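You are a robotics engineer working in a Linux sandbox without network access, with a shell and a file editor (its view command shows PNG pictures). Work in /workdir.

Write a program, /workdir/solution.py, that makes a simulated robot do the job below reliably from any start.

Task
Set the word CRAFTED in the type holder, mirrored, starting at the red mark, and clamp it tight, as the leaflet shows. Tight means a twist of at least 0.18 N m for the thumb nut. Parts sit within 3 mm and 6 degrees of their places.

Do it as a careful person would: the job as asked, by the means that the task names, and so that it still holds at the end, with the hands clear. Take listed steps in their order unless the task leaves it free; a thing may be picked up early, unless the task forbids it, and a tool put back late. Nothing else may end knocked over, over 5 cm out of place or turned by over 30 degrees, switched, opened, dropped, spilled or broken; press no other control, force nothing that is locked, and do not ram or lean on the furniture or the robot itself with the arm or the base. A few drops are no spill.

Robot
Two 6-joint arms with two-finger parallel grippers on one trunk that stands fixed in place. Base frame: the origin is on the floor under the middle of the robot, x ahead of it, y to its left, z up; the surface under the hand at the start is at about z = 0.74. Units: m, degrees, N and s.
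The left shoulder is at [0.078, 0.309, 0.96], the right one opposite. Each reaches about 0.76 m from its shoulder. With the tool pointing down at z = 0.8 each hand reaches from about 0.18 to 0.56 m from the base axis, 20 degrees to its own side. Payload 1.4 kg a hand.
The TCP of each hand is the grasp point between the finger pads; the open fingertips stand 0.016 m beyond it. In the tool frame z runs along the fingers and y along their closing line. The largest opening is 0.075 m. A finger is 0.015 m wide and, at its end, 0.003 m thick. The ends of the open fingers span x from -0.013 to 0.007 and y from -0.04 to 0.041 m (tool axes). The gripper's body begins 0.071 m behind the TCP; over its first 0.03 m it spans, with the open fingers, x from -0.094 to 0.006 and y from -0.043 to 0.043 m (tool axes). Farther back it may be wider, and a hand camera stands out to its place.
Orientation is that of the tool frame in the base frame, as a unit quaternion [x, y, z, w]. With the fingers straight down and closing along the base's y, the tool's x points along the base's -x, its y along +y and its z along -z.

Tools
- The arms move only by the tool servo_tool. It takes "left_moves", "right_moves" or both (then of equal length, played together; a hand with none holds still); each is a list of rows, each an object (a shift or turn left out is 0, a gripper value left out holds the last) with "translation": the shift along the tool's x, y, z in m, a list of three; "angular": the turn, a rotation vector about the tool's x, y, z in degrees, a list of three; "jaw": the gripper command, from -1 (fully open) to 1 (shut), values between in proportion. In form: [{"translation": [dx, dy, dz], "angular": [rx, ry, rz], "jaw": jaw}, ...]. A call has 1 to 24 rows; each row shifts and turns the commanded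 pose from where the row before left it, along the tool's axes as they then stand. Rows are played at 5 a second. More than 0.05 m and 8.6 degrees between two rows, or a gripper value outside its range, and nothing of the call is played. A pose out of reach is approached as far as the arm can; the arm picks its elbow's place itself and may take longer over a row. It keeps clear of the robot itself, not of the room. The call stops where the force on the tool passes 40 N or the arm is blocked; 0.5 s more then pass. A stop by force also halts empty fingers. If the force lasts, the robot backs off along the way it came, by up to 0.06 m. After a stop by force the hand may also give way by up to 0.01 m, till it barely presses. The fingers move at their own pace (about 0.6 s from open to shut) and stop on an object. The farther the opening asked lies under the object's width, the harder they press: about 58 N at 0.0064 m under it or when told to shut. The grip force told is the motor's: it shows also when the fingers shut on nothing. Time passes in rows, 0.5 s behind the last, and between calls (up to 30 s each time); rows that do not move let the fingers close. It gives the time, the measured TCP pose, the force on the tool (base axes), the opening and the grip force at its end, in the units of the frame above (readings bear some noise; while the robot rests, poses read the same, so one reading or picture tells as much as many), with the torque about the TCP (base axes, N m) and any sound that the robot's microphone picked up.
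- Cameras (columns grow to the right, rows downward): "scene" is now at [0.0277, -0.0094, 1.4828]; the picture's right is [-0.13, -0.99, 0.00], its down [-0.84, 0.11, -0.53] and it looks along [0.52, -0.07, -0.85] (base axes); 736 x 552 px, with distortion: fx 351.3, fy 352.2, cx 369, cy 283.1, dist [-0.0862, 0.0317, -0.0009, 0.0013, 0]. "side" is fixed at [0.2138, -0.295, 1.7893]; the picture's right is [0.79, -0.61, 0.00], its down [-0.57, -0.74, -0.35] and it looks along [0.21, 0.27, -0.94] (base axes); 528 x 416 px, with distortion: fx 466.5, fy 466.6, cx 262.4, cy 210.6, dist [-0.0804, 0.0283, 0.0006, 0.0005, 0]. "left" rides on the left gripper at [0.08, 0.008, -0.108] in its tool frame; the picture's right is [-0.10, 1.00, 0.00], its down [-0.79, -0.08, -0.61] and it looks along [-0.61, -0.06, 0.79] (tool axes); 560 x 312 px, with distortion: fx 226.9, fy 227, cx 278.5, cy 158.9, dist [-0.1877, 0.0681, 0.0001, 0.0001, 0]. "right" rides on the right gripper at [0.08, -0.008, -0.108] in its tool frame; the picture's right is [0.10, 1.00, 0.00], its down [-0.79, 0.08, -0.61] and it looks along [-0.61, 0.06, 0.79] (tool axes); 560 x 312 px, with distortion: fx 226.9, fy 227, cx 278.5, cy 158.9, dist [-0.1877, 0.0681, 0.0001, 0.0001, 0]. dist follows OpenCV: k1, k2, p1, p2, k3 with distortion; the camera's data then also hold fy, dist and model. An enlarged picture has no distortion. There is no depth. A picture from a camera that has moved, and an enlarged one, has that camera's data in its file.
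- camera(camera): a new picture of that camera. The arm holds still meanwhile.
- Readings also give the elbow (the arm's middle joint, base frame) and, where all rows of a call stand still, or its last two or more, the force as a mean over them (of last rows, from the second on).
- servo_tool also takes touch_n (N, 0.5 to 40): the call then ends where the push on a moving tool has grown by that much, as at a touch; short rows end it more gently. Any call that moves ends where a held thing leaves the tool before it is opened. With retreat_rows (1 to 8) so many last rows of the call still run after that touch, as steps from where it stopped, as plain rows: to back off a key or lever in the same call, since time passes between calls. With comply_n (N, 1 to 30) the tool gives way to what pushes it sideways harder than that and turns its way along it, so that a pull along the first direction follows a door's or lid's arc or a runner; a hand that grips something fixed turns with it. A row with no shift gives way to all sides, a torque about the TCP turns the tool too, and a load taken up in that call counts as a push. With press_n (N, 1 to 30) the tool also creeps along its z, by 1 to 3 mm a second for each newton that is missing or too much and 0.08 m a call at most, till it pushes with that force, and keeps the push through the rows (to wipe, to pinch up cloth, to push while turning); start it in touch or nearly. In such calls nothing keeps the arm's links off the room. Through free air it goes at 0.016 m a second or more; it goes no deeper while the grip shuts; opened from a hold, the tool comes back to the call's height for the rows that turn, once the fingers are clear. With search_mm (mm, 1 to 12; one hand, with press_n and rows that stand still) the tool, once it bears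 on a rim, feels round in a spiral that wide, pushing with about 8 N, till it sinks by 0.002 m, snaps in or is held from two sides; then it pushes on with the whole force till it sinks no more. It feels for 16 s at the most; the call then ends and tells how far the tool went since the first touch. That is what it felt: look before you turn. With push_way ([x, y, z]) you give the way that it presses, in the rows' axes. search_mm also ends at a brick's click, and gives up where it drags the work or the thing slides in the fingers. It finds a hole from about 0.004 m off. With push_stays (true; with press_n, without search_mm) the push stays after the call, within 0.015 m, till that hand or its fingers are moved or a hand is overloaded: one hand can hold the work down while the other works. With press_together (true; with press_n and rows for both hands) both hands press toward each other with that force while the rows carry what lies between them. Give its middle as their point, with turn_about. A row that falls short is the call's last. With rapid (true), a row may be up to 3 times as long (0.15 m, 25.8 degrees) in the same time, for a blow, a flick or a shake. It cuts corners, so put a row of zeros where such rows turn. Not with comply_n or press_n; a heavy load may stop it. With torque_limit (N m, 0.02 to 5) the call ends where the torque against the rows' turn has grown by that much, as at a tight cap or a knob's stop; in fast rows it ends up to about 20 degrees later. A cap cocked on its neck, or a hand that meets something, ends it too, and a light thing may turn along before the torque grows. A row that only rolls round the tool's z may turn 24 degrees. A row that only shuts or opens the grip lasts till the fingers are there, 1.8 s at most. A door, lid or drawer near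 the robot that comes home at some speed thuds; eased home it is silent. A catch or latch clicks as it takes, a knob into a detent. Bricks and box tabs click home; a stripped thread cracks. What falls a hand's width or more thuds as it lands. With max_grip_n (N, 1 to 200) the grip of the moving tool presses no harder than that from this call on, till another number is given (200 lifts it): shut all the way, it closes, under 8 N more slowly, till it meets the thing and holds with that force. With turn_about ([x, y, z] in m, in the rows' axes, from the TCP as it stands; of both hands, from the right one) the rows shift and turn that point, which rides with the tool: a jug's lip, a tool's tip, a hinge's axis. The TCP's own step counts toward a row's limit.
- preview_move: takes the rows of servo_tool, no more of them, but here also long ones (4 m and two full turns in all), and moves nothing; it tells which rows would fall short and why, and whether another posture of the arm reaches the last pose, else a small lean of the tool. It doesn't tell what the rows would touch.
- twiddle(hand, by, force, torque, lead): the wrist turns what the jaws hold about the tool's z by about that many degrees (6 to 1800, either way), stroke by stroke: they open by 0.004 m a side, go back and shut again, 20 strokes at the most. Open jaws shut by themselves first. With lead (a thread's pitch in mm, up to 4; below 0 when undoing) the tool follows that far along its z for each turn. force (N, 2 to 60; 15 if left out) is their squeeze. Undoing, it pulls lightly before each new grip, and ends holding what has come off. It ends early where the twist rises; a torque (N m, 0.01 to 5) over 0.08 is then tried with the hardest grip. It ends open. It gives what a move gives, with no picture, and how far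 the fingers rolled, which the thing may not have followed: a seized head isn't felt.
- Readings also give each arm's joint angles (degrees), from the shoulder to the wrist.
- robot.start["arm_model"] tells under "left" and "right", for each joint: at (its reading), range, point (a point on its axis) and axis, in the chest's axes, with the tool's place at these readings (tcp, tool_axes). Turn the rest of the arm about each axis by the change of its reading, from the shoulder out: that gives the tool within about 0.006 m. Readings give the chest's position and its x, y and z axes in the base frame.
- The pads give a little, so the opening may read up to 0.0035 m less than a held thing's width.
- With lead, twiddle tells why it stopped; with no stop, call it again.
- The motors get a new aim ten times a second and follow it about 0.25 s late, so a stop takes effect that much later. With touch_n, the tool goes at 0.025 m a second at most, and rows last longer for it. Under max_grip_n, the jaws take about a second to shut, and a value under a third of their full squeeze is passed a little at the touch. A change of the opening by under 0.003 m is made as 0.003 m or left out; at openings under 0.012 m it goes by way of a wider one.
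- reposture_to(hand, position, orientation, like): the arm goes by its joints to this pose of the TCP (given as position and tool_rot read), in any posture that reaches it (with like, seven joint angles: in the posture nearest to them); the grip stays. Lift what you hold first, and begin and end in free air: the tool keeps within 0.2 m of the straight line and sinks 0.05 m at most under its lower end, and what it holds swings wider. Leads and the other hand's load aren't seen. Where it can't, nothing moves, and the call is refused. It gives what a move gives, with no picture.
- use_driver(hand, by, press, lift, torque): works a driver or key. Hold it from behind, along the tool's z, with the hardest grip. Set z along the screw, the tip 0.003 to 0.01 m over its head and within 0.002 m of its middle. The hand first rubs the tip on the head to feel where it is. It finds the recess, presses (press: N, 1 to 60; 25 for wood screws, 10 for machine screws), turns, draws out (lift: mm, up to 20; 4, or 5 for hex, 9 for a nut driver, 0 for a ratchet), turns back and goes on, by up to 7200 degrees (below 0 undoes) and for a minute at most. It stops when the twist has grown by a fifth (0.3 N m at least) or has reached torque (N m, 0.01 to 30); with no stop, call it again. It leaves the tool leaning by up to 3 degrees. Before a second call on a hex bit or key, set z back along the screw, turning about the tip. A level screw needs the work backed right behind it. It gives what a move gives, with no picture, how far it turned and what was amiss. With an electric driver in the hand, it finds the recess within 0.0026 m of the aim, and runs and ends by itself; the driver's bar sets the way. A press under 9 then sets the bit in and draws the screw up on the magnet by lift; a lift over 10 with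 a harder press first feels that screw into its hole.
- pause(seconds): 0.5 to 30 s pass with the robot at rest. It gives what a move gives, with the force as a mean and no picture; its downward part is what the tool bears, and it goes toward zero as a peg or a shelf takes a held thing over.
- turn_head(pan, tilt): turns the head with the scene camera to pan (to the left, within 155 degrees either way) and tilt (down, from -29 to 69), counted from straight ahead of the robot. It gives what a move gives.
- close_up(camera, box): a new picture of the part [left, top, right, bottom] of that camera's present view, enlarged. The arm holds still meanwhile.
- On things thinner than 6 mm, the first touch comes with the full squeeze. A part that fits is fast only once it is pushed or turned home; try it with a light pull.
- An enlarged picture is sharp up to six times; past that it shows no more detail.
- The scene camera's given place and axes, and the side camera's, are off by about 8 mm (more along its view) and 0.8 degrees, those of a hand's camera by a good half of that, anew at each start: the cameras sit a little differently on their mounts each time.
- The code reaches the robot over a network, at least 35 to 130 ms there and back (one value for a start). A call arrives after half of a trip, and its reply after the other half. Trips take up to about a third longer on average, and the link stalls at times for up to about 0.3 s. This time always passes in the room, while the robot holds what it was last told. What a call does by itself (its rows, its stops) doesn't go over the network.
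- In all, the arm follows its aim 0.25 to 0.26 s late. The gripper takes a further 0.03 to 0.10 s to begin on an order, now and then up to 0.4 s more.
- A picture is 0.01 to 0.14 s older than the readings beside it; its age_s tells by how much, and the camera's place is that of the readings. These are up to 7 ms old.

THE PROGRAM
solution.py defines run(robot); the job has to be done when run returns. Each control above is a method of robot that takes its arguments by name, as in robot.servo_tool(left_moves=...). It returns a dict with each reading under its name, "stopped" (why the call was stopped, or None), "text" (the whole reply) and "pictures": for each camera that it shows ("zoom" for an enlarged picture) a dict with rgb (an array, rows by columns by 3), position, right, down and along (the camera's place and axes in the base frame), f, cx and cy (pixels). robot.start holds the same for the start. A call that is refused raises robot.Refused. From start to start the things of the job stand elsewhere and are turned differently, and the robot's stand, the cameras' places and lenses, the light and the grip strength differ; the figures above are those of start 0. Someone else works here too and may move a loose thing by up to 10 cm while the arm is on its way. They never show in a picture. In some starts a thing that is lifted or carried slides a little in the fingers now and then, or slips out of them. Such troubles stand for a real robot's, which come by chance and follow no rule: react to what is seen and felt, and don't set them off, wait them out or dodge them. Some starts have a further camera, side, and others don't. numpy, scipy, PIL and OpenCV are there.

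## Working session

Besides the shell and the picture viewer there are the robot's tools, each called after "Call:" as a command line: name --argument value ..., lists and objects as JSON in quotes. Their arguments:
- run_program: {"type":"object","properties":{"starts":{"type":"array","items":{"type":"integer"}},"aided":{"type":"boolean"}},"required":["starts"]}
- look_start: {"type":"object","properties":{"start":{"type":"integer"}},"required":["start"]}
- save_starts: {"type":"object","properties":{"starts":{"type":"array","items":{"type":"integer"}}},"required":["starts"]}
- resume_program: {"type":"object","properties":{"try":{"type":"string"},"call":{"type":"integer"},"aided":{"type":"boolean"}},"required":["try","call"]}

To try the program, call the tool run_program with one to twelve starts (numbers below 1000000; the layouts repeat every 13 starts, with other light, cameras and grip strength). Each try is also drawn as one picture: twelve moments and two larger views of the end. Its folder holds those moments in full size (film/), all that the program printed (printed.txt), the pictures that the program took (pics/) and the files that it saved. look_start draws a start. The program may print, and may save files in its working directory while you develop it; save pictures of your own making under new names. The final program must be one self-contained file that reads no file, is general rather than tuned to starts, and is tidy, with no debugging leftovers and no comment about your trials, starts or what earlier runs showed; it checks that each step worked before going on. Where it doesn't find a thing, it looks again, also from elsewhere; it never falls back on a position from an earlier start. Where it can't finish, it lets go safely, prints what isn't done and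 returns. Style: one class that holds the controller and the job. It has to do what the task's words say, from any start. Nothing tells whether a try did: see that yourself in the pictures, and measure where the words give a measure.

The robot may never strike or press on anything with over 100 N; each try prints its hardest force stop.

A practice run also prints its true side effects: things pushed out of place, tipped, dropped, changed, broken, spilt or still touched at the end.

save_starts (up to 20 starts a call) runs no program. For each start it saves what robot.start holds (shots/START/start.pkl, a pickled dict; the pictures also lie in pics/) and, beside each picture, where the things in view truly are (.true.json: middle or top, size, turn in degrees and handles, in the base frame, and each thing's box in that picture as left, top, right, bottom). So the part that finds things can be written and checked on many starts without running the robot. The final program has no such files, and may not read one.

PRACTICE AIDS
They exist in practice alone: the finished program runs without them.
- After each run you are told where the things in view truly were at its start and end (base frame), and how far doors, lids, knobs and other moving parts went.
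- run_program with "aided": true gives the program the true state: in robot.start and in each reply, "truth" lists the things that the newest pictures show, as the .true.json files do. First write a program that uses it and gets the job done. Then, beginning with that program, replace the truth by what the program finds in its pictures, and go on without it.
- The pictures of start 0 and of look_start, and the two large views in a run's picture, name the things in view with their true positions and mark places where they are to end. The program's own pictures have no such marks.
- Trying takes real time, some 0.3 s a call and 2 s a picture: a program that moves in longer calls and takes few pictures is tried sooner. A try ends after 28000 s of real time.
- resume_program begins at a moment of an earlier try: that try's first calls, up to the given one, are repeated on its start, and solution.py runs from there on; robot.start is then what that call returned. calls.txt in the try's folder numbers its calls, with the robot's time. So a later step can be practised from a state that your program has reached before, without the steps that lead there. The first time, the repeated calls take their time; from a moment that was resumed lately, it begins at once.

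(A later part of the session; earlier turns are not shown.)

```bash
cd /workdir && cat src/a_geom.py src/b_parts.py
```

```text
from contextlib import suppress
from functools import cache, lru_cache
from itertools import product
from types import SimpleNamespace as Record

import cv2
import numpy as np
from numpy.lib.stride_tricks import sliding_window_view
from scipy.linalg import block_diag
from scipy.ndimage import gaussian_filter1d
from scipy.spatial import ConvexHull
from scipy.spatial.transform import Rotation

MM = 0.001
UP = np.array([0.0, 0.0, 1.0])


# ---------------------------------------------------------------- poses

def pose(p=(0, 0, 0), R=None):
    T = np.eye(4)
    T[:3, 3] = p
    if R is not None:
        T[:3, :3] = R
    return T


def turn(axis, degrees):
    axis = np.eye(3)["xyz".index(axis)] if isinstance(axis, str) else unit(axis)
    return Rotation.from_rotvec(axis * np.radians(degrees)).as_matrix()


def flat(p, yaw):
    return pose(p, turn("z", yaw))


def inv(T):
    return pose(-T[:3, :3].T @ T[:3, 3], T[:3, :3].T)


def apply(T, points):
    return np.asarray(points, float) @ T[:3, :3].T + T[:3, 3]


def placed(poses, points):
    """The points as each of an array of poses places them."""
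    return poses[..., None, :3, 3] + points @ np.swapaxes(poses[..., :3, :3], -1, -2)


def shifted(T, by):
    return pose(by) @ T


def unit(v):
    v = np.asarray(v, float)
    return v / np.maximum(np.linalg.norm(v, axis=-1, keepdims=True), 1e-12)


def wrap(degrees, period=360.0):
    return (degrees + period / 2) % period - period / 2


def heading(v):
    return float(np.degrees(np.arctan2(v[1], v[0])))


def yaw_of(T):
    return heading(T[:3, 0])


def lean_of(T):
    return float(np.degrees(np.arccos(np.clip(T[2, 2], -1, 1))))


def rotvec(R):
    return Rotation.from_matrix(R).as_rotvec()


def gap(A, B):
    """Shift (m) and turn (rad), in the base axes, that lead from pose A to pose B."""
    return np.r_[B[:3, 3] - A[:3, 3], rotvec(B[:3, :3] @ A[:3, :3].T)]


def nudged(T, twist):
    return pose(T[:3, 3] + twist[:3], Rotation.from_rotvec(twist[3:]).as_matrix() @ T[:3, :3])


def apart(A, B):
    """Distance in the table's plane between two poses or points."""
    a, b = (np.asarray(v)[:2, 3] if np.ndim(v) == 2 else np.asarray(v)[:2] for v in (A, B))
    return float(np.linalg.norm(a - b))


# ---------------------------------------------------------------- shapes

def slab(x0, x1, y0, y1, z):
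    return [(x, y, z) for x in (x0, x1) for y in (y0, y1)]


def box(x0, x1, y0, y1, z0, z1):
    return slab(x0, x1, y0, y1, z0) + slab(x0, x1, y0, y1, z1)


def ring(x, y, z, r, n=24):
    return [(x + r * np.cos(a), y + r * np.sin(a), z) for a in np.arange(n) * 2 * np.pi / n]


def loop(points):
    return [(p, q) for p, q in zip(points, list(points[1:]) + [points[0]])]


def planes_of(corners):
    return np.unique(ConvexHull(np.array(corners, float)).equations.round(6), axis=0) * [1, 1, 1, MM]


def shape(solids, marks=(), step=1.0, tones=None, creases=True, veils=()):
    """A rigid thing made of convex solids (corner lists, mm), with points sampled on its edges.

    Marks are further lines on its surface, veils are solids that only hide what lies behind them.
    Solids of one tone show no edge where they are flush.
    """
    lines = []
    for corners in solids:
        hull = ConvexHull(np.array(corners, float))
        for i, others in enumerate(hull.neighbors):
            for k, j in enumerate(others):
                if i < j and hull.equations[i, :3] @ hull.equations[j, :3] < 0.9999:
                    lines.append((*hull.points[np.delete(hull.simplices[i], k)], False))
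    lines += [(np.array(p, float), np.array(q, float), True) for p, q in marks]
    points, tangents, marked = [], [], []
    for p, q, mark in lines:
        n = int(round(np.linalg.norm(q - p) / step + 0.2 * mark))
        points += [p + (q - p) * (i + 0.5) / n for i in range(n)]
        tangents += [unit(q - p)] * n
        marked += [mark] * n
    hulls = [planes_of(corners) for corners in [*solids, *veils]]
    corners = np.concatenate([np.array(c, float) for c in [*solids, *veils]]) * MM
    return Record(hulls=hulls, tones=tones or [0] * len(hulls), corners=corners, creases=creases,
                  points=np.array(points) * MM, tangents=np.array(tangents), marked=np.array(marked))


def joined(parts):
    """One shape out of several (shape, pose) parts."""
    hulls = [planes @ inv(T) for form, T in parts for planes in form.hulls]
    tones = [tone + 10 * k for k, (form, _) in enumerate(parts) for tone in form.tones]
    columns = zip(*[(apply(T, form.corners), apply(T, form.points), form.tangents @ T[:3, :3].T, form.marked) for form, T in parts])
    corners, points, tangents, marked = map(np.concatenate, columns)
    return Record(hulls=hulls, tones=tones, corners=corners, creases=True, points=points, tangents=tangents, marked=marked)


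def cast(form, T, origin, rays, margin=0.0):
    """Distance, surface normal and tone where each ray first meets the shape."""
    origin, rays = apply(inv(T), origin), rays @ T[:3, :3]
    depth, normal, tone = np.full(len(rays), np.inf), np.zeros((len(rays), 3)), np.full(len(rays), -1)
    for planes, colour in zip(form.hulls, form.tones):
        slope = rays @ planes[:, :3].T
        slope[np.abs(slope) < 1e-9] = 1e-9
        t = -(planes[:, :3] @ origin + planes[:, 3] - margin) / slope
        entries = np.where(slope < 0, t, -np.inf)
        enter, leave = entries.max(1), np.where(slope > 0, t, np.inf).min(1)
        hit = (enter < leave) & (enter > 0) & (enter < depth)
        depth[hit], normal[hit], tone[hit] = enter[hit], planes[entries.argmax(1)[hit], :3], colour
    return depth, normal, tone


# ---------------------------------------------------------------- pictures

def camera_pose(picture):
    axes = np.column_stack([picture[k] for k in ("right", "down", "along")])
    return pose(picture["position"], Rotation.from_matrix(axes).as_matrix())


def view_of(picture, T):
    """An enlarged picture (no distortion) taken from camera pose T."""
    rgb = np.asarray(picture["rgb"], np.float32)
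    soft = cv2.GaussianBlur(np.sqrt(rgb + 6), (0, 0), 0.9)
    gx, gy = (cv2.Sobel(soft, cv2.CV_32F, *order, scale=0.125) for order in ((1, 0), (0, 1)))
    grain = float(np.median(np.sqrt((gx ** 2).sum(2))))
    return Record(rgb=rgb, soft=soft, gx=gx, gy=gy, grain=grain, T=T, f=float(picture["f"]),
                  centre=np.array([picture["cx"], picture["cy"]], float), size=np.array(rgb.shape[1::-1]))


def project(view, points):
    local = apply(inv(view.T), points)
    return view.centre + view.f * local[..., :2] / np.maximum(local[..., 2:], 0.01)


def rays_of(view, pixels):
    xy = (np.asarray(pixels, float) - view.centre) / view.f
    return unit(np.concatenate([xy, np.ones_like(xy[..., :1])], -1)) @ view.T[:3, :3].T


def on_plane(view, pixels, z):
    rays = rays_of(view, pixels)
    return view.T[:3, 3] + rays * (z - view.T[2, 3]) / rays[..., 2:]


def inside(view, pixels, border=2):
    return np.all((pixels > border) & (pixels < view.size - 1 - border), -1)


def sample(image, pixels):
    grid = np.asarray(pixels, np.float32)
    flat_grid = grid.reshape(len(grid), -1, 2)
    values = cv2.remap(image, flat_grid[..., 0], flat_grid[..., 1], cv2.INTER_LINEAR, borderMode=cv2.BORDER_REPLICATE)
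    return values.reshape(grid.shape[:-1] + image.shape[2:])


def edge_pixels(view, T, points, tangents):
    """Pixels of a shape's edge points, and the edges' normals in the picture."""
    world = apply(T, points)
    pixels = project(view, world)
    along = unit(project(view, world + 1e-4 * tangents @ T[:3, :3].T) - pixels)
    return world, pixels, along[:, ::-1] * [-1, 1]


def visible_edges(view, form, T, covers=()):
    """Indices of the edge points that show in the view; covers are (shape, pose) pairs that may hide them."""
    world, pixels, normals = edge_pixels(view, T, form.points, form.tangents)
    keep = np.flatnonzero(inside(view, pixels, 4) & (apply(inv(view.T), world)[:, 2] > 0.03))
    eye = view.T[:3, 3]
    pixels, normals, distance = pixels[keep], normals[keep], np.linalg.norm(world[keep] - eye, axis=1)
    straight = rays_of(view, pixels)
    shows = cast(form, T, eye, straight, -0.03 * MM)[0] > distance - 0.3 * MM
    for other, place in covers:
        shows &= cast(other, place, eye, straight, 0.6 * MM)[0] > distance - 2 * MM
    (d1, n1, t1), (d2, n2, t2) = (cast(form, T, eye, rays_of(view, pixels + s * normals)) for s in (-0.6, 0.6))
    step = np.abs(np.minimum(d1, 9) - np.minimum(d2, 9)) > 1.5 * MM + 6 * distance / view.f
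    differs = (t1 != t2) | form.creases & (((n1 * n2).sum(1) < 0.87) & (t1 >= 0) | step)
    shows &= differs | form.marked[keep]
    return keep[shows][np.sort(np.unique(np.round(pixels[shows] / 2) @ [1, 4096], return_index=True)[1])]


def balance(normals):
    """Weights of edge points that keep one direction from outvoting the others."""
    weights = 1 / (((normals @ normals[::len(normals) // 100 + 1].T) ** 8).mean(1) + 0.1)
    return weights / weights.sum()


def edge_strength(view, pixels, normals):
    """From 0 to 1: how clearly the picture has an edge of that direction at each pixel."""
    gx, gy = sample(view.gx, pixels), sample(view.gy, pixels)
    nx, ny = (normals[:, k].reshape((-1,) + (1,) * (gx.ndim - 1)) for k in (0, 1))
    across, along = ((gx * nx + gy * ny) ** 2).sum(-1), ((gy * nx - gx * ny) ** 2).sum(-1)
    return across / (across + 6 * along + (3.5 * view.grain + 0.04) ** 2) * inside(view, pixels, 1)


def best_shift(view, form, T, covers, reach):
    """Slide the shape's edges over the picture by up to reach (m); gives the score and the moved pose."""
    chosen = visible_edges(view, form, T, covers)
    if len(chosen) < 12:
        return 0.0, T
    chosen = chosen[::len(chosen) // 250 + 1]
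    world, pixels, normals = edge_pixels(view, T, form.points[chosen], form.tangents[chosen])
    scale = np.median(apply(inv(view.T), world)[:, 2]) / view.f
    radius = reach / scale
    offsets = np.linspace(-radius, radius, 2 * min(int(radius / 1.5) + 1, 40) + 1)
    grid = np.stack(np.meshgrid(offsets, offsets), -1)
    score = np.tensordot(balance(normals), edge_strength(view, pixels[:, None, None] + grid, normals), 1)
    score = cv2.GaussianBlur(score.astype(np.float32), (0, 0), 0.8) * (1 - 0.08 * (grid ** 2).sum(-1) / radius ** 2)
    best = np.unravel_index(score.argmax(), score.shape)
    return float(score[best]), shifted(T, view.T[:3, :2] @ grid[best] * scale)


def edge_offsets(view, pixels, normals, reach):
    """For each edge point, how far along its normal the picture's edge lies, and how clear it is."""
    steps = np.arange(-reach - 1, reach + 1.1, 0.5)
    along = normals[:, ::-1] * [1, -1]
    line = pixels[:, None] + normals[:, None] * steps[:, None]
    profile = sum(sample(view.soft, line + k * along[:, None]) for k in (-2, 0, 2)) / 3
    slope = np.linalg.norm(gaussian_filter1d(profile, 0.8, axis=1, order=1, mode="nearest"), axis=2) * 2
    clear = slope ** 2 / (slope ** 2 + (2.5 * view.grain + 0.03) ** 2)
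    peak = (slope[:, 1:-1] >= slope[:, :-2]) & (slope[:, 1:-1] > slope[:, 2:])
    merit = peak * (clear * slope ** 0.3)[:, 1:-1] * np.exp(-0.5 * (steps[1:-1] / (0.6 * reach)) ** 2)
    rows, best = np.arange(len(pixels)), merit.argmax(1) + 1
    before, at, after = (slope[rows, best + k] for k in (-1, 0, 1))
    fine = np.clip(0.5 * (before - after) / np.minimum(before - 2 * at + after, -1e-9), -1, 1)
    return steps[best] + 0.5 * fine, clear[rows, best] * (merit.max(1) > 0)


def refine(sights, T, prior, spread, covers=(), reaches=(8, 6, 4, 3, 2, 2)):
    """Fit a rigid group to the edges in pictures; each sight is a view and its (shape, pose in the group) parts.

    prior is the expected pose and spread its uncertainty: a 6 x 6 covariance of gap(prior, T).
    """
    stiffness = np.linalg.inv(spread)
    support, count, information = 0.0, 0, stiffness
    for round_, reach in enumerate(reaches):
        if round_ % 3 == 0:
            chosen = [(view, form, place, visible_edges(view, form, T @ place, list(covers) + [
                (other, T @ at) for other, at in parts if at is not place])) for view, parts in sights for form, place in parts]
        rows, offsets, weights, directions = [], [], [], []
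        for view, form, place, index in chosen:
            if len(index):
                world, pixels, normals = edge_pixels(view, T @ place, form.points[index], form.tangents[index])
                offset, clear = edge_offsets(view, pixels, normals, reach)
                depth = apply(inv(view.T), world)[:, 2:]
                pull = np.c_[normals * view.f, -((pixels - view.centre) * normals).sum(1)] / depth @ view.T[:3, :3].T
                rows.append(np.c_[pull, np.cross(world - T[:3, 3], pull)])
                offsets.append(offset)
                weights.append(clear)
                directions.append(normals)
        if not rows:
            break
        J, offset, clear, normals = map(np.concatenate, (rows, offsets, weights, directions))
        twist, back = np.zeros(6), gap(T, prior)
        for scale in (1.0, 0.6, 0.4, 0.3, 0.3):
            weight = clear / (1 + ((offset - J @ twist) / (scale * reach)) ** 2) ** 2
            weight *= min(1.0, 150 / len(offset)) / (0.35 * reach) ** 2
            information = J.T @ (J * weight[:, None]) + stiffness
            twist = np.linalg.solve(information, J.T @ (weight * offset) + stiffness @ back)
        T = nudged(T, twist)
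        support, count = float(clear * np.exp(-0.5 * ((offset - J @ twist) / 0.8) ** 2) @ balance(normals)), len(offset)
    return Record(T=T, support=support, count=count, spread=np.linalg.inv(information))


def spread_of(shift, degrees):
    """Covariance of a pose from its uncertainty in place (m) and in turn, each one number or one for each base axis."""
    return np.diag(np.r_[np.broadcast_to(shift, 3), np.radians(np.broadcast_to(degrees, 3))] ** 2)


# ---------------------------------------------------------------- the parts (mm)

TABLE = 0.74
BOARD, RAILS, LOWEST = 0.006, 0.008, TABLE + 0.0008
WORD = "CRAFTED"
SPACER = "spacer"
ROW = [*WORD, SPACER]
WIDTHS = {"C": 14.7, "R": 15.1, "A": 16.7, "F": 12.1, "T": 14.3, "E": 12.6, "D": 15.8, "P": 13.4, "G": 16.1,
          SPACER: 12.0, "brass": 14.5}
HOLDER_END, HOLDER_TOP, SLOT_END, SLOT_FLOOR, STUD_AT, STUD_TOP = 115.15, 21.5, 58.1, 10.0, 97.2, 36.0
PLATE_LENGTH = 0.2244
PLATE_SEAT, PLATE_TOP, THREAD_START, NUT_HEIGHT = 22.0, 26.0, 32.0, 11.0
NUT_OVER = pose([0, 0, NUT_HEIGHT * MM], turn("x", 180))


def bend(x, y, rx, ry, start, end, n=9):
    """Points on a slightly squared ellipse."""
    angles = np.radians(np.linspace(start, end, n))
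    c, s = np.cos(angles), np.sin(angles)
    r = (np.abs(c) ** 2.25 + np.abs(s) ** 2.25) ** (-1 / 2.25)
    return list(zip(x + rx * r * c, y + ry * r * s))


def glyph_outlines():
    """The raised faces as they look from above: mirrored. Outlines run anticlockwise, holes clockwise."""
    return {
        "C": [bend(-0.1, 0, 6.2, 6.4, -155, 151, 24) + bend(-0.3, 0, 3.5, 4.3, 146, -150, 18)],
        "G": [bend(0, 0, 7, 6.4, -145, 154, 24) + bend(-0.1, 0, 4.1, 4.3, 150, -135, 18)
              + [(-4.1, -1.8), (-0.6, -1.8), (-0.6, 0.3), (-6.8, 0.3), (-6.8, -3.7)]],
        "R": [[(6.35, -6.3), (6.35, 6.3)] + bend(-1, 2.6, 4.7, 3.7, 90, 248) + [(-6.3, -6.3), (-3, -6.3), (0.3, -1.45), (3.45, -1.45), (3.45, -6.3)],
              [(3.45, 4.15), (3.45, 0.6)] + bend(-0.3, 2.4, 2.4, 1.78, 270, 90, 7)],
        "P": [[(5.5, -6.3), (5.5, 6.3)] + bend(-0.6, 2.22, 4.9, 4.08, 90, 270) + [(2.65, -1.85), (2.65, -6.3)],
              [(2.65, 4.2), (2.65, 0.2)] + bend(-0.1, 2.2, 2.6, 2, 270, 90, 7)],
        "D": [[(6.7, -6.3), (6.7, 6.3)] + bend(0.9, 0, 7.6, 6.3, 90, 270, 13),
              [(3.85, 4.2), (3.85, -4.2)] + bend(0.9, 0, 4.6, 4.2, 270, 90, 11)],
        "A": [[(7.1, -6.3), (1.7, 6.3), (-1.7, 6.3), (-7.1, -6.3), (-4.2, -6.3), (-2.95, -3.1), (2.95, -3.1), (4.2, -6.3)],
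              [(2.2, -1.1), (-2.2, -1.1), (0, 4.3)]],
        "F": [[(4.9, -6.3), (4.9, 6.3), (-4.9, 6.3), (-4.9, 4.2), (2.05, 4.2), (2.05, 0.4), (-4.7, 0.4), (-4.7, -1.7), (2.05, -1.7), (2.05, -6.3)]],
        "E": [[(5.15, -6.3), (5.15, 6.3), (-4.8, 6.3), (-4.8, 4.2), (2.45, 4.2), (2.45, 1.15), (-4.3, 1.15), (-4.3, -0.95), (2.45, -0.95),
               (2.45, -4.2), (-5.15, -4.2), (-5.15, -6.3)]],
        "T": [[(1.45, -6.3), (1.45, 4.2), (5.9, 4.2), (5.9, 6.3), (-5.9, 6.3), (-5.9, 4.2), (-1.45, 4.2), (-1.45, -6.3)]],
    }


GLYPHS = glyph_outlines()


def packed(name):
    """A piece's pose in the holder when the row is pushed up to the red mark."""
    before = sum(WIDTHS[other] for other in ROW[:ROW.index(name)])
    return pose(np.array([SLOT_END - before - WIDTHS[name] / 2, 0, SLOT_FLOOR]) * MM)


@cache
def piece_shape(name, width=None):
    """A letter or the spacer: x along the row, y away from the reader, z up from its foot."""
    x, top = (width or WIDTHS[name]) / 2, 25.0 if name == SPACER else 27.0
    foot = slab(1 - x, x - 1, -9, 9, 0) + box(-x, x, -10, 10, 1, 12)
    body = box(-x, x, -8, 8, 12, top - 0.8) + slab(0.8 - x, x - 0.8, -7.2, 7.2, top)
    outlines = GLYPHS.get(name, [])
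    marks = [line for outline in outlines for line in loop([(u, v, 30) for u, v in outline])]
    veils = [] if name == SPACER else [box(1.4 - x, x - 1.4, -6.2, 6.2, top, 29.6)]
    return shape([foot, body], marks, 0.7, veils=veils)


@cache
def holder_shape():
    """x runs along the slot towards the red mark."""
    solids = [box(-HOLDER_END, HOLDER_END, -30, 30, 2, SLOT_FLOOR)]
    for s in (-1, 1):
        section = ((10.3, SLOT_FLOOR), (10.3, HOLDER_TOP - 1), (11.3, HOLDER_TOP), (30, HOLDER_TOP), (30, SLOT_FLOOR))
        solids += [box(s * SLOT_END, s * HOLDER_END, -30, 30, SLOT_FLOOR, HOLDER_TOP),
                   [(x, s * y, z) for x in (-SLOT_END, SLOT_END) for y, z in section]]
    studs = [ring(x, 0, HOLDER_TOP, 3, 16) + ring(x, 0, STUD_TOP - 0.6, 3, 16) + ring(x, 0, STUD_TOP, 2.4, 16) for x in (-STUD_AT, STUD_AT)]
    seams = loop([(x * HOLDER_END, y * 30, SLOT_FLOOR + 0.4) for x, y in ((-1, -1), (1, -1), (1, 1), (-1, 1))])
    return shape(solids + studs + [box(44, 62, -32, -20.6, 2, 22.6)], seams, 1.5, [0] * 5 + [1, 1, 2])


@cache
def plate_shape():
    solids = [box(-58.9, 58.9, s * 8.85, s * 19, 0.15, 3.85) for s in (-1, 1)]
    outline = [(58.9, -19), (58.9, 19)] + bend(106.7, 13.5, 5.5, 5.5, 0, 90, 5) + bend(106.7, -13.5, 5.5, 5.5, -90, 0, 5)
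    solids += [[(s * x, y, z) for x, y in outline for z in (0.15, 3.85)] for s in (-1, 1)]
    return shape(solids, loop(ring(STUD_AT, 0, 3.9, 3.4, 20)) + loop(ring(-STUD_AT, 0, 3.9, 3.4, 20)), 1.5)


@cache
def nut_shape():
    rings = [ring(0, 0, z, r, 48) for z, r in ((0, 12.4), (0.8, 13.2), (NUT_HEIGHT - 0.8, 13.2), (NUT_HEIGHT, 12.4))]
    return shape([sum(rings, [])], loop(ring(0, 0, NUT_HEIGHT, 4.05, 24)) + loop(ring(0, 0, 0, 4.05, 24)))


@lru_cache(64)
def finger_shape(opening):
    """Both fingers in the tool frame; only their outline near the tips is used for fitting."""
    solids = []
    for s in (-1, 1):
        def section(x, z, inner, outer):
            return [(x, s * (opening / 2 + y), z) for y in (inner, outer)]
        tip = section(4.8, 15, 0.1, 3.1) + section(0, 16.5, 0.1, 3.1) + section(-9.8, 11.65, 0.1, 3.1)
        middle = section(-28.6, -13.7, 0.35, 7.5) + section(6.5, -13.7, 0.35, 7.5)
        root = section(6.5, -30, 4.3, 14.5) + section(-50, -30, 4.3, 14.5)
        solids += [tip + middle, middle + root, root + section(6.5, -71, 5, 25) + section(-90, -71, 5, 25)]
    form = shape(solids, step=0.7, creases=False)
    near = form.points[:, 2] > -29 * MM
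    form.points, form.tangents, form.marked = form.points[near], form.tangents[near], form.marked[near]
    return form
```

```bash
cd /workdir && cat src/c_find.py src/d_arm.py
```

```text
# ---------------------------------------------------------------- finding things in the head's pictures

PATCH = 0.5 * MM
FACE_ANGLES = np.arange(0, 360, 6)
STANCES = {"upright": np.eye(3), "side": turn("y", 90), "front": turn("y", 98) @ turn("z", 90), "head": turn("y", 180)}
LYING = ("side", "front")


def thing(name, form, T, stance="upright", doubt=spread_of([0.0015, 0.0015, 0.0007], [0.2, 0.2, 2.5]), support=0.0):
    """Something in the room.

    doubt is the covariance of its pose, tried lists the names that were found not to fit it, and the fingertips stay above floor.
    """
    return Record(identity=object(), name=name, form=form, T=T, stance=stance, doubt=doubt, support=support, sure=False, tried=[], floor=LOWEST)


def kinds_of(name):
    """The ways in which a thing may rest, as (name, shape, stance). A letter that doesn't stand is just a brass piece of its width."""
    if name == "nut":
        return [(name, nut_shape(), stance) for stance in ("upright", "side")]
    fallen = ("brass", piece_shape("brass", WIDTHS[name])) if name in GLYPHS else (name, piece_shape(name))
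    return [(name, piece_shape(name), "upright")] + [(*fallen, stance) for stance in (*LYING, "head")]


def block(name, outline, height, slant=(0, 0)):
    """An obstacle over an outline on the table (m); its top may be shifted by slant."""
    corners = [(*(p + np.multiply(k, slant)), TABLE + k * height) for p in outline for k in (0, 1)]
    corners = np.array(corners) / MM
    return thing(name, Record(hulls=[planes_of(corners)], tones=[0], corners=corners * MM), pose())


def middle_of(item):
    corners = item.form.corners
    return apply(item.T, (corners.min(0) + corners.max(0)) / 2)


def resting(form, stance, place, yaw):
    """The pose of a shape that rests with its middle over a place on the ground."""
    R = turn("z", yaw) @ stance
    middle = R @ (form.corners.min(0) + form.corners.max(0)) / 2
    return pose([place[0] - middle[0], place[1] - middle[1], place[2] - (form.corners @ R[2]).min()], R)


def materials(view, cloth):
    """Masks of what the picture shows, told by each pixel's colour beside that of the table's cloth."""
    level = np.log(cv2.GaussianBlur(view.rgb, (0, 0), 0.7) + 4) - np.log(cloth + 4)
    warm, cold = level[..., 0] - level[..., 1], level[..., 2] - level[..., 1]
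    red = (warm > 0.65) & (cold > -0.35)
    return Record(green=(warm < 0.09) & (np.abs(cold) < 0.09), red=red, brass=(cold < -0.42) & ~red,
                  wood=(warm > 0.2) & (cold < -0.04) & (cold > -0.42) & ~red,
                  grey=(warm + cold > 0.15) & (cold > 0.03) & ~red, light=level[..., 1])


def morph(mask, operation, size):
    return cv2.morphologyEx(mask.astype(np.uint8), operation, cv2.getStructuringElement(cv2.MORPH_ELLIPSE, (size, size))) > 0


def blobs(mask, least=1):
    """The pixel lists of a mask's connected parts, the largest first."""
    count, labels, stats, _ = cv2.connectedComponentsWithStats(mask.astype(np.uint8))
    order = sorted(range(1, count), key=lambda k: -stats[k, 4])
    return [np.argwhere(labels == k)[:, ::-1].astype(float) for k in order if stats[k, 4] >= least]


def filled(view, pixels, margin=0):
    """The mask of the convex hull of some pixels, widened by margin."""
    mask = np.zeros(view.rgb.shape[:2], np.uint8)
    cv2.fillConvexPoly(mask, cv2.convexHull(np.round(np.clip(pixels, -9000, 9000)).astype(np.int32)), 1)
    return morph(mask, cv2.MORPH_DILATE, 2 * margin + 1)


def silhouette(view, item, margin=0):
    return filled(view, project(view, apply(item.T, item.form.corners)), margin)


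def oblong(view, pixels, z):
    """Middle, direction of the long side, length and corners of the rectangle around pixels at height z."""
    rectangle = cv2.minAreaRect((on_plane(view, pixels, z)[:, :2] / MM).astype(np.float32))
    middle, (a, b), angle = rectangle
    return Record(middle=np.array(middle) * MM, yaw=angle + 90 * (b > a), length=max(a, b) * MM, width=min(a, b) * MM,
                  corners=cv2.boxPoints(rectangle).astype(float) * MM)


def fit(view, form, T, spread, covers=(), reach=0.0, reaches=(5, 4, 3, 2, 2)):
    """Fit one shape to one picture, after a search within reach (m) if one is given."""
    start = best_shift(view, form, T, covers, reach)[1] if reach else T
    return refine([(view, [(form, pose())])], start, T, spread, covers, reaches)


def slopes(image):
    return np.stack([cv2.Sobel(image, cv2.CV_32F, *order, scale=0.125) for order in ((1, 0), (0, 1))])


@cache
def face_patterns():
    """The brightness slopes of each letter's face at each angle, as rows of unit length."""
    rows = []
    for outlines in GLYPHS.values():
        for angle in FACE_ANGLES:
            mask = np.zeros((160, 160), np.uint8)
            corners = [np.array(outline) * MM @ turn("z", angle)[:2, :2].T * 4 / PATCH + 79.5 for outline in outlines]
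            cv2.fillPoly(mask, [np.round(16 * c).astype(np.int32) for c in corners], 255, shift=4)
            face = cv2.resize(mask, (40, 40), interpolation=cv2.INTER_AREA).astype(np.float32)
            rows.append(unit(slopes(cv2.GaussianBlur(face, (0, 0), 0.8)).ravel()))
    return np.array(rows, np.float32)


def read_face(view, place, z, reach, expected=None):
    """The letter that best matches a face at height z within reach of a place, with its score, middle and yaw."""
    n = int(reach / PATCH)
    steps = (np.arange(-n - 20, n + 20) + 0.5) * PATCH
    x, y = np.meshgrid(place[0] + steps, place[1] + steps)
    soft = sample(view.soft, project(view, np.stack([x, y, np.full_like(x, z)], -1)))
    slope = slopes(soft[..., 1] - 0.3 * soft[..., 2])
    slope /= np.sqrt((slope ** 2).sum(0) + 0.25 ** 2)
    windows = sliding_window_view(slope, (2, 40, 40)).reshape((2 * n + 1) ** 2, -1)
    scores = (face_patterns() @ windows.T).reshape(len(GLYPHS), len(FACE_ANGLES), 2 * n + 1, 2 * n + 1) / 20
    name, score = max(zip(GLYPHS, scores), key=lambda pair: pair[1].max() + 0.05 * (pair[0] == expected))
    angle, row, column = np.unravel_index(score.argmax(), score.shape)
    return Record(name=name, score=float(score.max()), yaw=FACE_ANGLES[angle], place=np.array(place[:2]) + (np.array([column, row]) - n) * PATCH)


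def locate(view, form, T, spread, covers, reach, axis=UP):
    """The best fit of a shape near pose T; where the first try is poor, it is tried turned about an axis, nearer and farther."""
    size = np.ptp(form.corners, axis=0).max()
    swing, depth = min(np.degrees(0.006 / size), 10), unit(T[:3, 3] - view.T[:3, 3]) * reach / 3
    best = None
    for angle, nearer in ((0, 0), (1, 0), (-1, 0), (0, 1), (0, -1), (2, 0), (-2, 0), (1, 1), (-1, 1), (1, -1), (-1, -1)):
        start = nudged(T, np.r_[depth * nearer, np.radians(swing * angle) * np.asarray(axis)])
        start = best_shift(view, form, start, covers, reach)[1]
        found = refine([(view, [(form, pose())])], start, T, spread, covers, (9, 8, 6, 5, 4, 3, 2, 2))
        if best is None or found.support > best.support:
            best = found
        if best.support > 0.66:
            break
    return best


def cloth_colour(view):
    """The colour of the table's cloth: the median of the greenest pixels."""
    rgb = cv2.GaussianBlur(view.rgb, (0, 0), 2)[::3, ::3].reshape(-1, 3)
    green = np.log((rgb[:, 1] + 4) ** 2 / (rgb[:, 0] + 4) ** 1.5 / (rgb[:, 2] + 4) ** 0.5)
    tint = np.log(rgb[:, 2] + 4) - np.log(rgb[:, 1] + 4)
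    chosen = green > np.quantile(green, 0.85) - 0.04
    return np.median(rgb[chosen & (np.abs(tint - np.median(tint[chosen])) < 0.1)], 0)


def sight_of(view, closer):
    """A wide view sorted into materials, with the part that shows the table; closer takes a close view of a point."""
    seen = materials(view, cloth_colour(view))
    table = morph(filled(view, blobs(morph(seen.green, cv2.MORPH_OPEN, 5))[0]), cv2.MORPH_ERODE, 9)
    table &= on_plane(view, np.indices(table.shape)[::-1].transpose(1, 2, 0), TABLE)[..., 0] > 0.25
    return Record(view=view, materials=seen, table=table, closer=closer, close_views=[])


def dark_bars(sight, shortest, known=()):
    """Rectangles around the long dark things, leaving out the known ones."""
    seen = sight.materials
    dark = (seen.red | ~seen.green & ~seen.brass & (seen.light < -0.12)) & sight.table
    for item in known:
        dark &= ~silhouette(sight.view, item, 3)
    bars = [oblong(sight.view, pixels, TABLE + 0.016) for pixels in blobs(morph(dark, cv2.MORPH_OPEN, 3), 2500 * shortest)]
    return [bar for bar in bars if shortest < bar.length < 0.3]


def close_view(sight, point):
    """A close view that shows the point well inside; a new one is only taken if none does."""
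    for view in sight.close_views:
        if inside(view, project(view, point), 0.035 * view.f / np.linalg.norm(point - view.T[:3, 3])):
            return view
    sight.close_views.append(sight.closer(point))
    return sight.close_views[-1]


def differences(before, view):
    """Where a view differs from an earlier one of the same camera pose."""
    if before is None:
        return np.ones(view.rgb.shape[:2], bool)
    change = cv2.GaussianBlur(np.log(view.rgb + 12) - np.log(before.rgb + 12), (0, 0), 1.0)
    return np.abs(change - np.median(change, (0, 1))).max(2) > 0.11


# ---------------------------------------------------------------- the arms
# Joints, in degrees: swing, shoulder, elbow, wrist pitch, wrist side, roll.

ARM_BASES = {"left": (0.06, 0.3, 0), "right": (0.06, -0.3, 0)}
SHOULDER_OUT, UPPER_ARM, FOREARM, WRIST, HAND, HAND_OFFSET = 0.02, 0.264, 0.2523, 0.074, 0.1663, 0.044
ELBOW_CROOK = np.radians(13.76)
JOINT_RANGE = np.array([(-100, -60, 20, -85, -84, -116), (100, 100, 165, 85, 84, 116)])
STRETCHED = 45
DOWN = np.diag([-1.0, 1.0, -1.0])

# Friction and play make a joint's end place depend on the way it came, so exact moves always end in these directions.
APPROACH = np.array([-1, 1, 1, -1, 1, 1])
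BACK_OFF = np.array([1.3, 0, 1.5, 0, 1.8, 1.6])
LAG_ON, LAG_BACK = np.array([0.37, 1.6, 0.3, 1.1, 1.0, 0.7]), np.array([0.43, 1.9, 1.25, 1.35, 1.2, 0.9])
PLAY = np.array([0.185, 0, 0, 0, 0.175, 0.12])

# An arm's error: six joint offsets, a shift of its base, and a twist of the tool that holds only near the present posture.
LOCAL_DOUBT = spread_of(0.0025, 0.7)
ARM_DOUBT = block_diag(np.diag([2.0, 2, 2, 2.5, 2.5, 2]) ** 2, np.eye(3) * 0.01 ** 2, LOCAL_DOUBT)


def fk(base, q):
    swing, shoulder, elbow, wrist, side, roll = np.radians(q)
    out, left = np.array([np.cos(swing), np.sin(swing), 0]), np.array([-np.sin(swing), np.cos(swing), 0])
    fore, pitch = shoulder + elbow - ELBOW_CROOK, shoulder + elbow + wrist - np.pi / 2
    ahead, under = np.cos(pitch) * out - np.sin(pitch) * UP, -np.sin(pitch) * out - np.cos(pitch) * UP
    centre = (base + (SHOULDER_OUT + UPPER_ARM * np.sin(shoulder) + FOREARM * np.sin(fore)) * out
              + (UPPER_ARM * np.cos(shoulder) + FOREARM * np.cos(fore)) * UP + WRIST * ahead)
    z, y0 = np.cos(side) * ahead + np.sin(side) * left, np.cos(side) * left - np.sin(side) * ahead
    x, y = np.cos(roll) * under + np.sin(roll) * y0, np.cos(roll) * y0 - np.sin(roll) * under
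    return pose(centre + HAND * z + HAND_OFFSET * x, np.column_stack([x, y, z]))


def ik(base, T):
    """Joints for a pose or an array of poses; out of reach, the elbow comes out straight."""
    x, z = T[..., :3, 0], T[..., :3, 2]
    centre = T[..., :3, 3] - HAND * z - HAND_OFFSET * x - base
    swing = np.arctan2(centre[..., 1], centre[..., 0])
    out = np.stack([np.cos(swing), np.sin(swing), 0 * swing], -1)
    side = np.arcsin(np.clip((z * np.cross(UP, out)).sum(-1), -1, 1))
    pitch = np.arctan2(-z[..., 2], (z * out).sum(-1))
    r = np.hypot(centre[..., 0], centre[..., 1]) - SHOULDER_OUT - WRIST * np.cos(pitch)
    h = centre[..., 2] + WRIST * np.sin(pitch)
    fold = np.arccos(np.clip((r * r + h * h - UPPER_ARM ** 2 - FOREARM ** 2) / (2 * UPPER_ARM * FOREARM), -1, 1))
    shoulder = np.arctan2(r, h) - np.arctan2(FOREARM * np.sin(fold), UPPER_ARM + FOREARM * np.cos(fold))
    elbow = fold + ELBOW_CROOK
    under = -np.sin(pitch)[..., None] * out - np.cos(pitch)[..., None] * UP
    roll = np.arctan2((np.cross(under, x) * z).sum(-1), (under * x).sum(-1))
    return np.degrees(np.stack([swing, shoulder, elbow, pitch - shoulder - elbow + np.pi / 2, side, roll], -1))


def jacobian(base, q):
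    """The tool's twist for a degree of each joint."""
    T = fk(base, q)
    return np.column_stack([gap(T, fk(base, q + 0.01 * joint)) / 0.01 for joint in np.eye(6)])


def lifted(base, q, rise):
    """Joints that put the TCP straight above where q has it, by the shoulder and the wrist alone."""
    q = np.array(q, float)
    goal = fk(base, q)[:3, 3] + rise * UP
    for _ in range(3):
        at = fk(base, q)[:3, 3]
        moves = np.column_stack([fk(base, q + np.eye(6)[k])[:3, 3] - at for k in (1, 3)])
        q[[1, 3]] += np.linalg.lstsq(moves, goal - at, rcond=None)[0]
    q[3] = np.clip(q[3], -84, 84)
    return q


def strain(q):
    """A cost that grows as joints near their limits, and is infinite where they leave no room to work."""
    q = np.asarray(q)
    room = np.stack([q[..., 2] - 25, 150 - q[..., 2], 79 - np.abs(q[..., 3]), 78 - np.abs(q[..., 4]),
                     112 - np.abs(q[..., 5]), q[..., 1] + 25, 75 - np.abs(q[..., 0])], -1)
    cost = np.maximum(1 - room / [25, 10, 10, 15, 15, 10, 10], 0) ** 2 @ [3.5, 1, 1, 1, 1, 1, 1]
    return np.where(room.min(-1) < 0, np.inf, cost)


def between(a, b, count):
    return [a + (b - a) * (i + 1) / count for i in range(count)]


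def rows_to(arm, T):
    """Rows of servo_tool that lead the arm's commanded pose on to T, rounded as finely as the robot takes them."""
    way, rows = gap(arm.aim, T), []
    for left in range(int(max(np.linalg.norm(way[:3]) / 0.048, np.degrees(np.linalg.norm(way[3:])) / 8.4)) + 1, 0, -1):
        step = inv(arm.aim) @ nudged(arm.aim, gap(arm.aim, T) / left)
        shift, spin = step[:3, 3].round(4), np.degrees(rotvec(step[:3, :3])).round(2)
        arm.aim = arm.aim @ pose(shift, Rotation.from_rotvec(np.radians(spin)).as_matrix())
        rows.append({"translation": shift.tolist(), "angular": spin.tolist()})
    return rows


def jaw_for(opening):
    return float(np.clip(1 - opening / 0.038, -1, 1))


@lru_cache(1024)
def hand_turn(yaw, tilt):
    """The tool's axes with its closing line level: pointing down, tipped by tilt towards the heading yaw."""
    return turn("z", yaw) @ turn("y", -tilt) @ DOWN


def finger_face(step):
    """Points (x, z in mm) that fill the side view of a finger up to the gripper's body."""
    outline = np.array([(6.5, -71), (6.5, 8), (4.8, 15), (0, 16.5), (-9.8, 11.65), (-28.6, -13.7), (-94, -71)], np.float32)
    rim = [p + (q - p) * k for p, q in loop(outline) for k in np.arange(0, 1, step / np.linalg.norm(q - p))]
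    grid = [(x, z) for x in np.arange(-30, 7, step) for z in np.arange(-14, 16, step)]
    return np.array(rim + [p for p in grid if cv2.pointPolygonTest(outline, p, False) > 0], float)


PAD = finger_face(1.0) * MM


@lru_cache(64)
def hand_points(opening_mm):
    """Points on the fingers, and on the gripper's body and the camera, in the tool frame."""
    face = finger_face(5.0)
    thickness = np.interp(face[:, 1], [-54, -30, -13.7, 16.5], [24.5, 14.5, 7.5, 3.1])
    fingers = [np.column_stack([face[:, 0], s * (opening_mm / 2 + k * thickness), face[:, 1]]) for s in (-1, 1) for k in (0, 1)]
    body = [(x, y, z) for x, z in ((-94, -71), (-94, -101), (6, -71)) for y in range(-44, 45, 11)]
    camera = [(x, y, z) for x, z in ((69, -116), (80, -108), (91, -99), (100, -110), (108, -122)) for y in range(-24, 25, 12)]
    wrist = [point for z in (-140, -200) for point in ring(-44, 0, z, 40, 8)]
    return np.concatenate(fingers) * MM, np.array(body + camera + wrist) * MM


def clearance(points, obstacles):
    """The least distance from each set of points (last axis but one) to the obstacles, up to 0.03 m."""
    low, high = points.min(-2), points.max(-2)
    least = np.full(points.shape[:-2], 0.03)
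    for item in obstacles:
        corners = apply(item.T, item.form.corners)
        near = np.all((low < corners.max(0) + 0.03) & (high > corners.min(0) - 0.03), -1)
        local = apply(inv(item.T), points[near])
        close = np.all((local > item.form.corners.min(0) - 0.03) & (local < item.form.corners.max(0) + 0.03), -1)
        distance = np.full(close.shape, 0.03)
        distance[close] = np.min([(local[close] @ planes[:, :3].T + planes[:, 3]).max(-1) for planes in item.form.hulls], 0)
        least[near] = np.minimum(least[near], distance.min(-1))
    return least


def grip_pose(place, yaw, tilt, low, high, front=None, back=None):
    """The tool's pose with the fingertips down to height low on a thing that reaches up to high.

    What the pads cover is centred over place; or, along the heading, it ends at front or begins at back from there.
    """
    R = hand_turn(0, tilt)
    ahead, up = PAD @ R[0, [0, 2]], PAD @ R[2, [0, 2]]
    covered = ahead[up - up.min() < high - low]
    shift = front - covered.max() if front is not None else back - covered.min() if back is not None else -covered.mean()
    return flat([place[0], place[1], low - up.min()], yaw) @ pose([shift, 0, 0], R)


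def bearing(item):
    """The heading that a thing's grips are counted from: towards its head if it lies, else its x."""
    return heading(item.T[:3, 2]) if item.stance in LYING else yaw_of(item.T)


def is_round(item):
    """Whether a thing can be gripped alike from every heading."""
    return item.name == "nut" and item.stance not in LYING


def grip_on(item, swivel, tilt):
    """The tool's pose on a thing. The pads stay clear of a piece's side that meets its neighbour; far away, the tips alone take it."""
    corners, yaw = apply(item.T, item.form.corners), bearing(item) + swivel
    foot, top = corners[:, 2].min(), corners[:, 2].max()
    if item.stance in LYING:
        free, low = (0.0025, 0.0064) if item.name == "nut" else (0.0135, 0.0035)
        edge = {0: {"back": free}, 180: {"front": -free}}.get(swivel)
        return grip_pose(item.T[:3, 3] if edge else middle_of(item), yaw, tilt, max(foot + low, item.floor), top, **edge or {})
    if item.name not in WIDTHS:
        middle, (low, high) = middle_of(item), (-0.003, 0.0055) if item.name == "nut" else (-0.0045, 0.002)
        return grip_pose(middle, yaw, tilt, max(middle[2] + low, item.floor), max(middle[2], item.floor) + high)
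    side = (WIDTHS[item.name] / 2 - 1) * MM
    edge = {"front": 0.0055} if tilt > STRETCHED else {0: {"front": side}, 180: {"back": -side}}.get(swivel, {})
    return grip_pose(middle_of(item), yaw, tilt, foot + np.interp(tilt, [STRETCHED, 55], [0.0148, 0.0193]), min(top, foot + 0.027), **edge)


def plate_grip(plate, swivel, tilt, cant):
    """The tool's pose on the plate, canted about its length to gain reach."""
    middle = middle_of(plate)
    return pose(middle - 0.15 * MM * abs(cant) * UP, turn(plate.T[:3, 0], cant)) @ shifted(grip_on(plate, swivel, tilt), -middle)


def width_across(item, tool):
    """The least and the greatest width that the jaws may find on a thing."""
    corners = item.form.corners
    if item.name in WIDTHS:
        corners = corners[corners[:, 2] > 0.0125] if abs(item.T[:3, 2] @ tool[:3, 1]) < 0.1 else corners
    span = np.ptp(apply(item.T, corners) @ tool[:3, 1])
    square = is_round(item) or np.abs(item.T[:3, :3].T @ tool[:3, 1]).max() > 0.985
    doubt = 0.0025 * (item.name == "brass")
    return (span if square else 0.012) - doubt, span + doubt


def hold_on(item, tool):
    """A thing's pose in the tool frame once the pads have centred it and turned it square."""
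    middle = middle_of(item)
    across = item.T[:3, np.abs(item.T[:3, :3].T @ tool[:3, 1]).argmax()]
    angle = wrap(heading(tool[:3, 1]) - heading(across), 180) * (not is_round(item))
    return shifted(inv(tool) @ flat(middle, angle) @ shifted(item.T, -middle), [0, -apply(inv(tool), middle)[1], 0])


def set_down_pose(form, hold, place, yaw, tilt):
    """The tool's pose that rests a held shape on the table at a place."""
    tool = pose(R=hand_turn(yaw, tilt))
    corners = apply(tool @ hold, form.corners)
    return shifted(tool, [*(place - corners.mean(0)[:2]), TABLE - corners[:, 2].min()])
```

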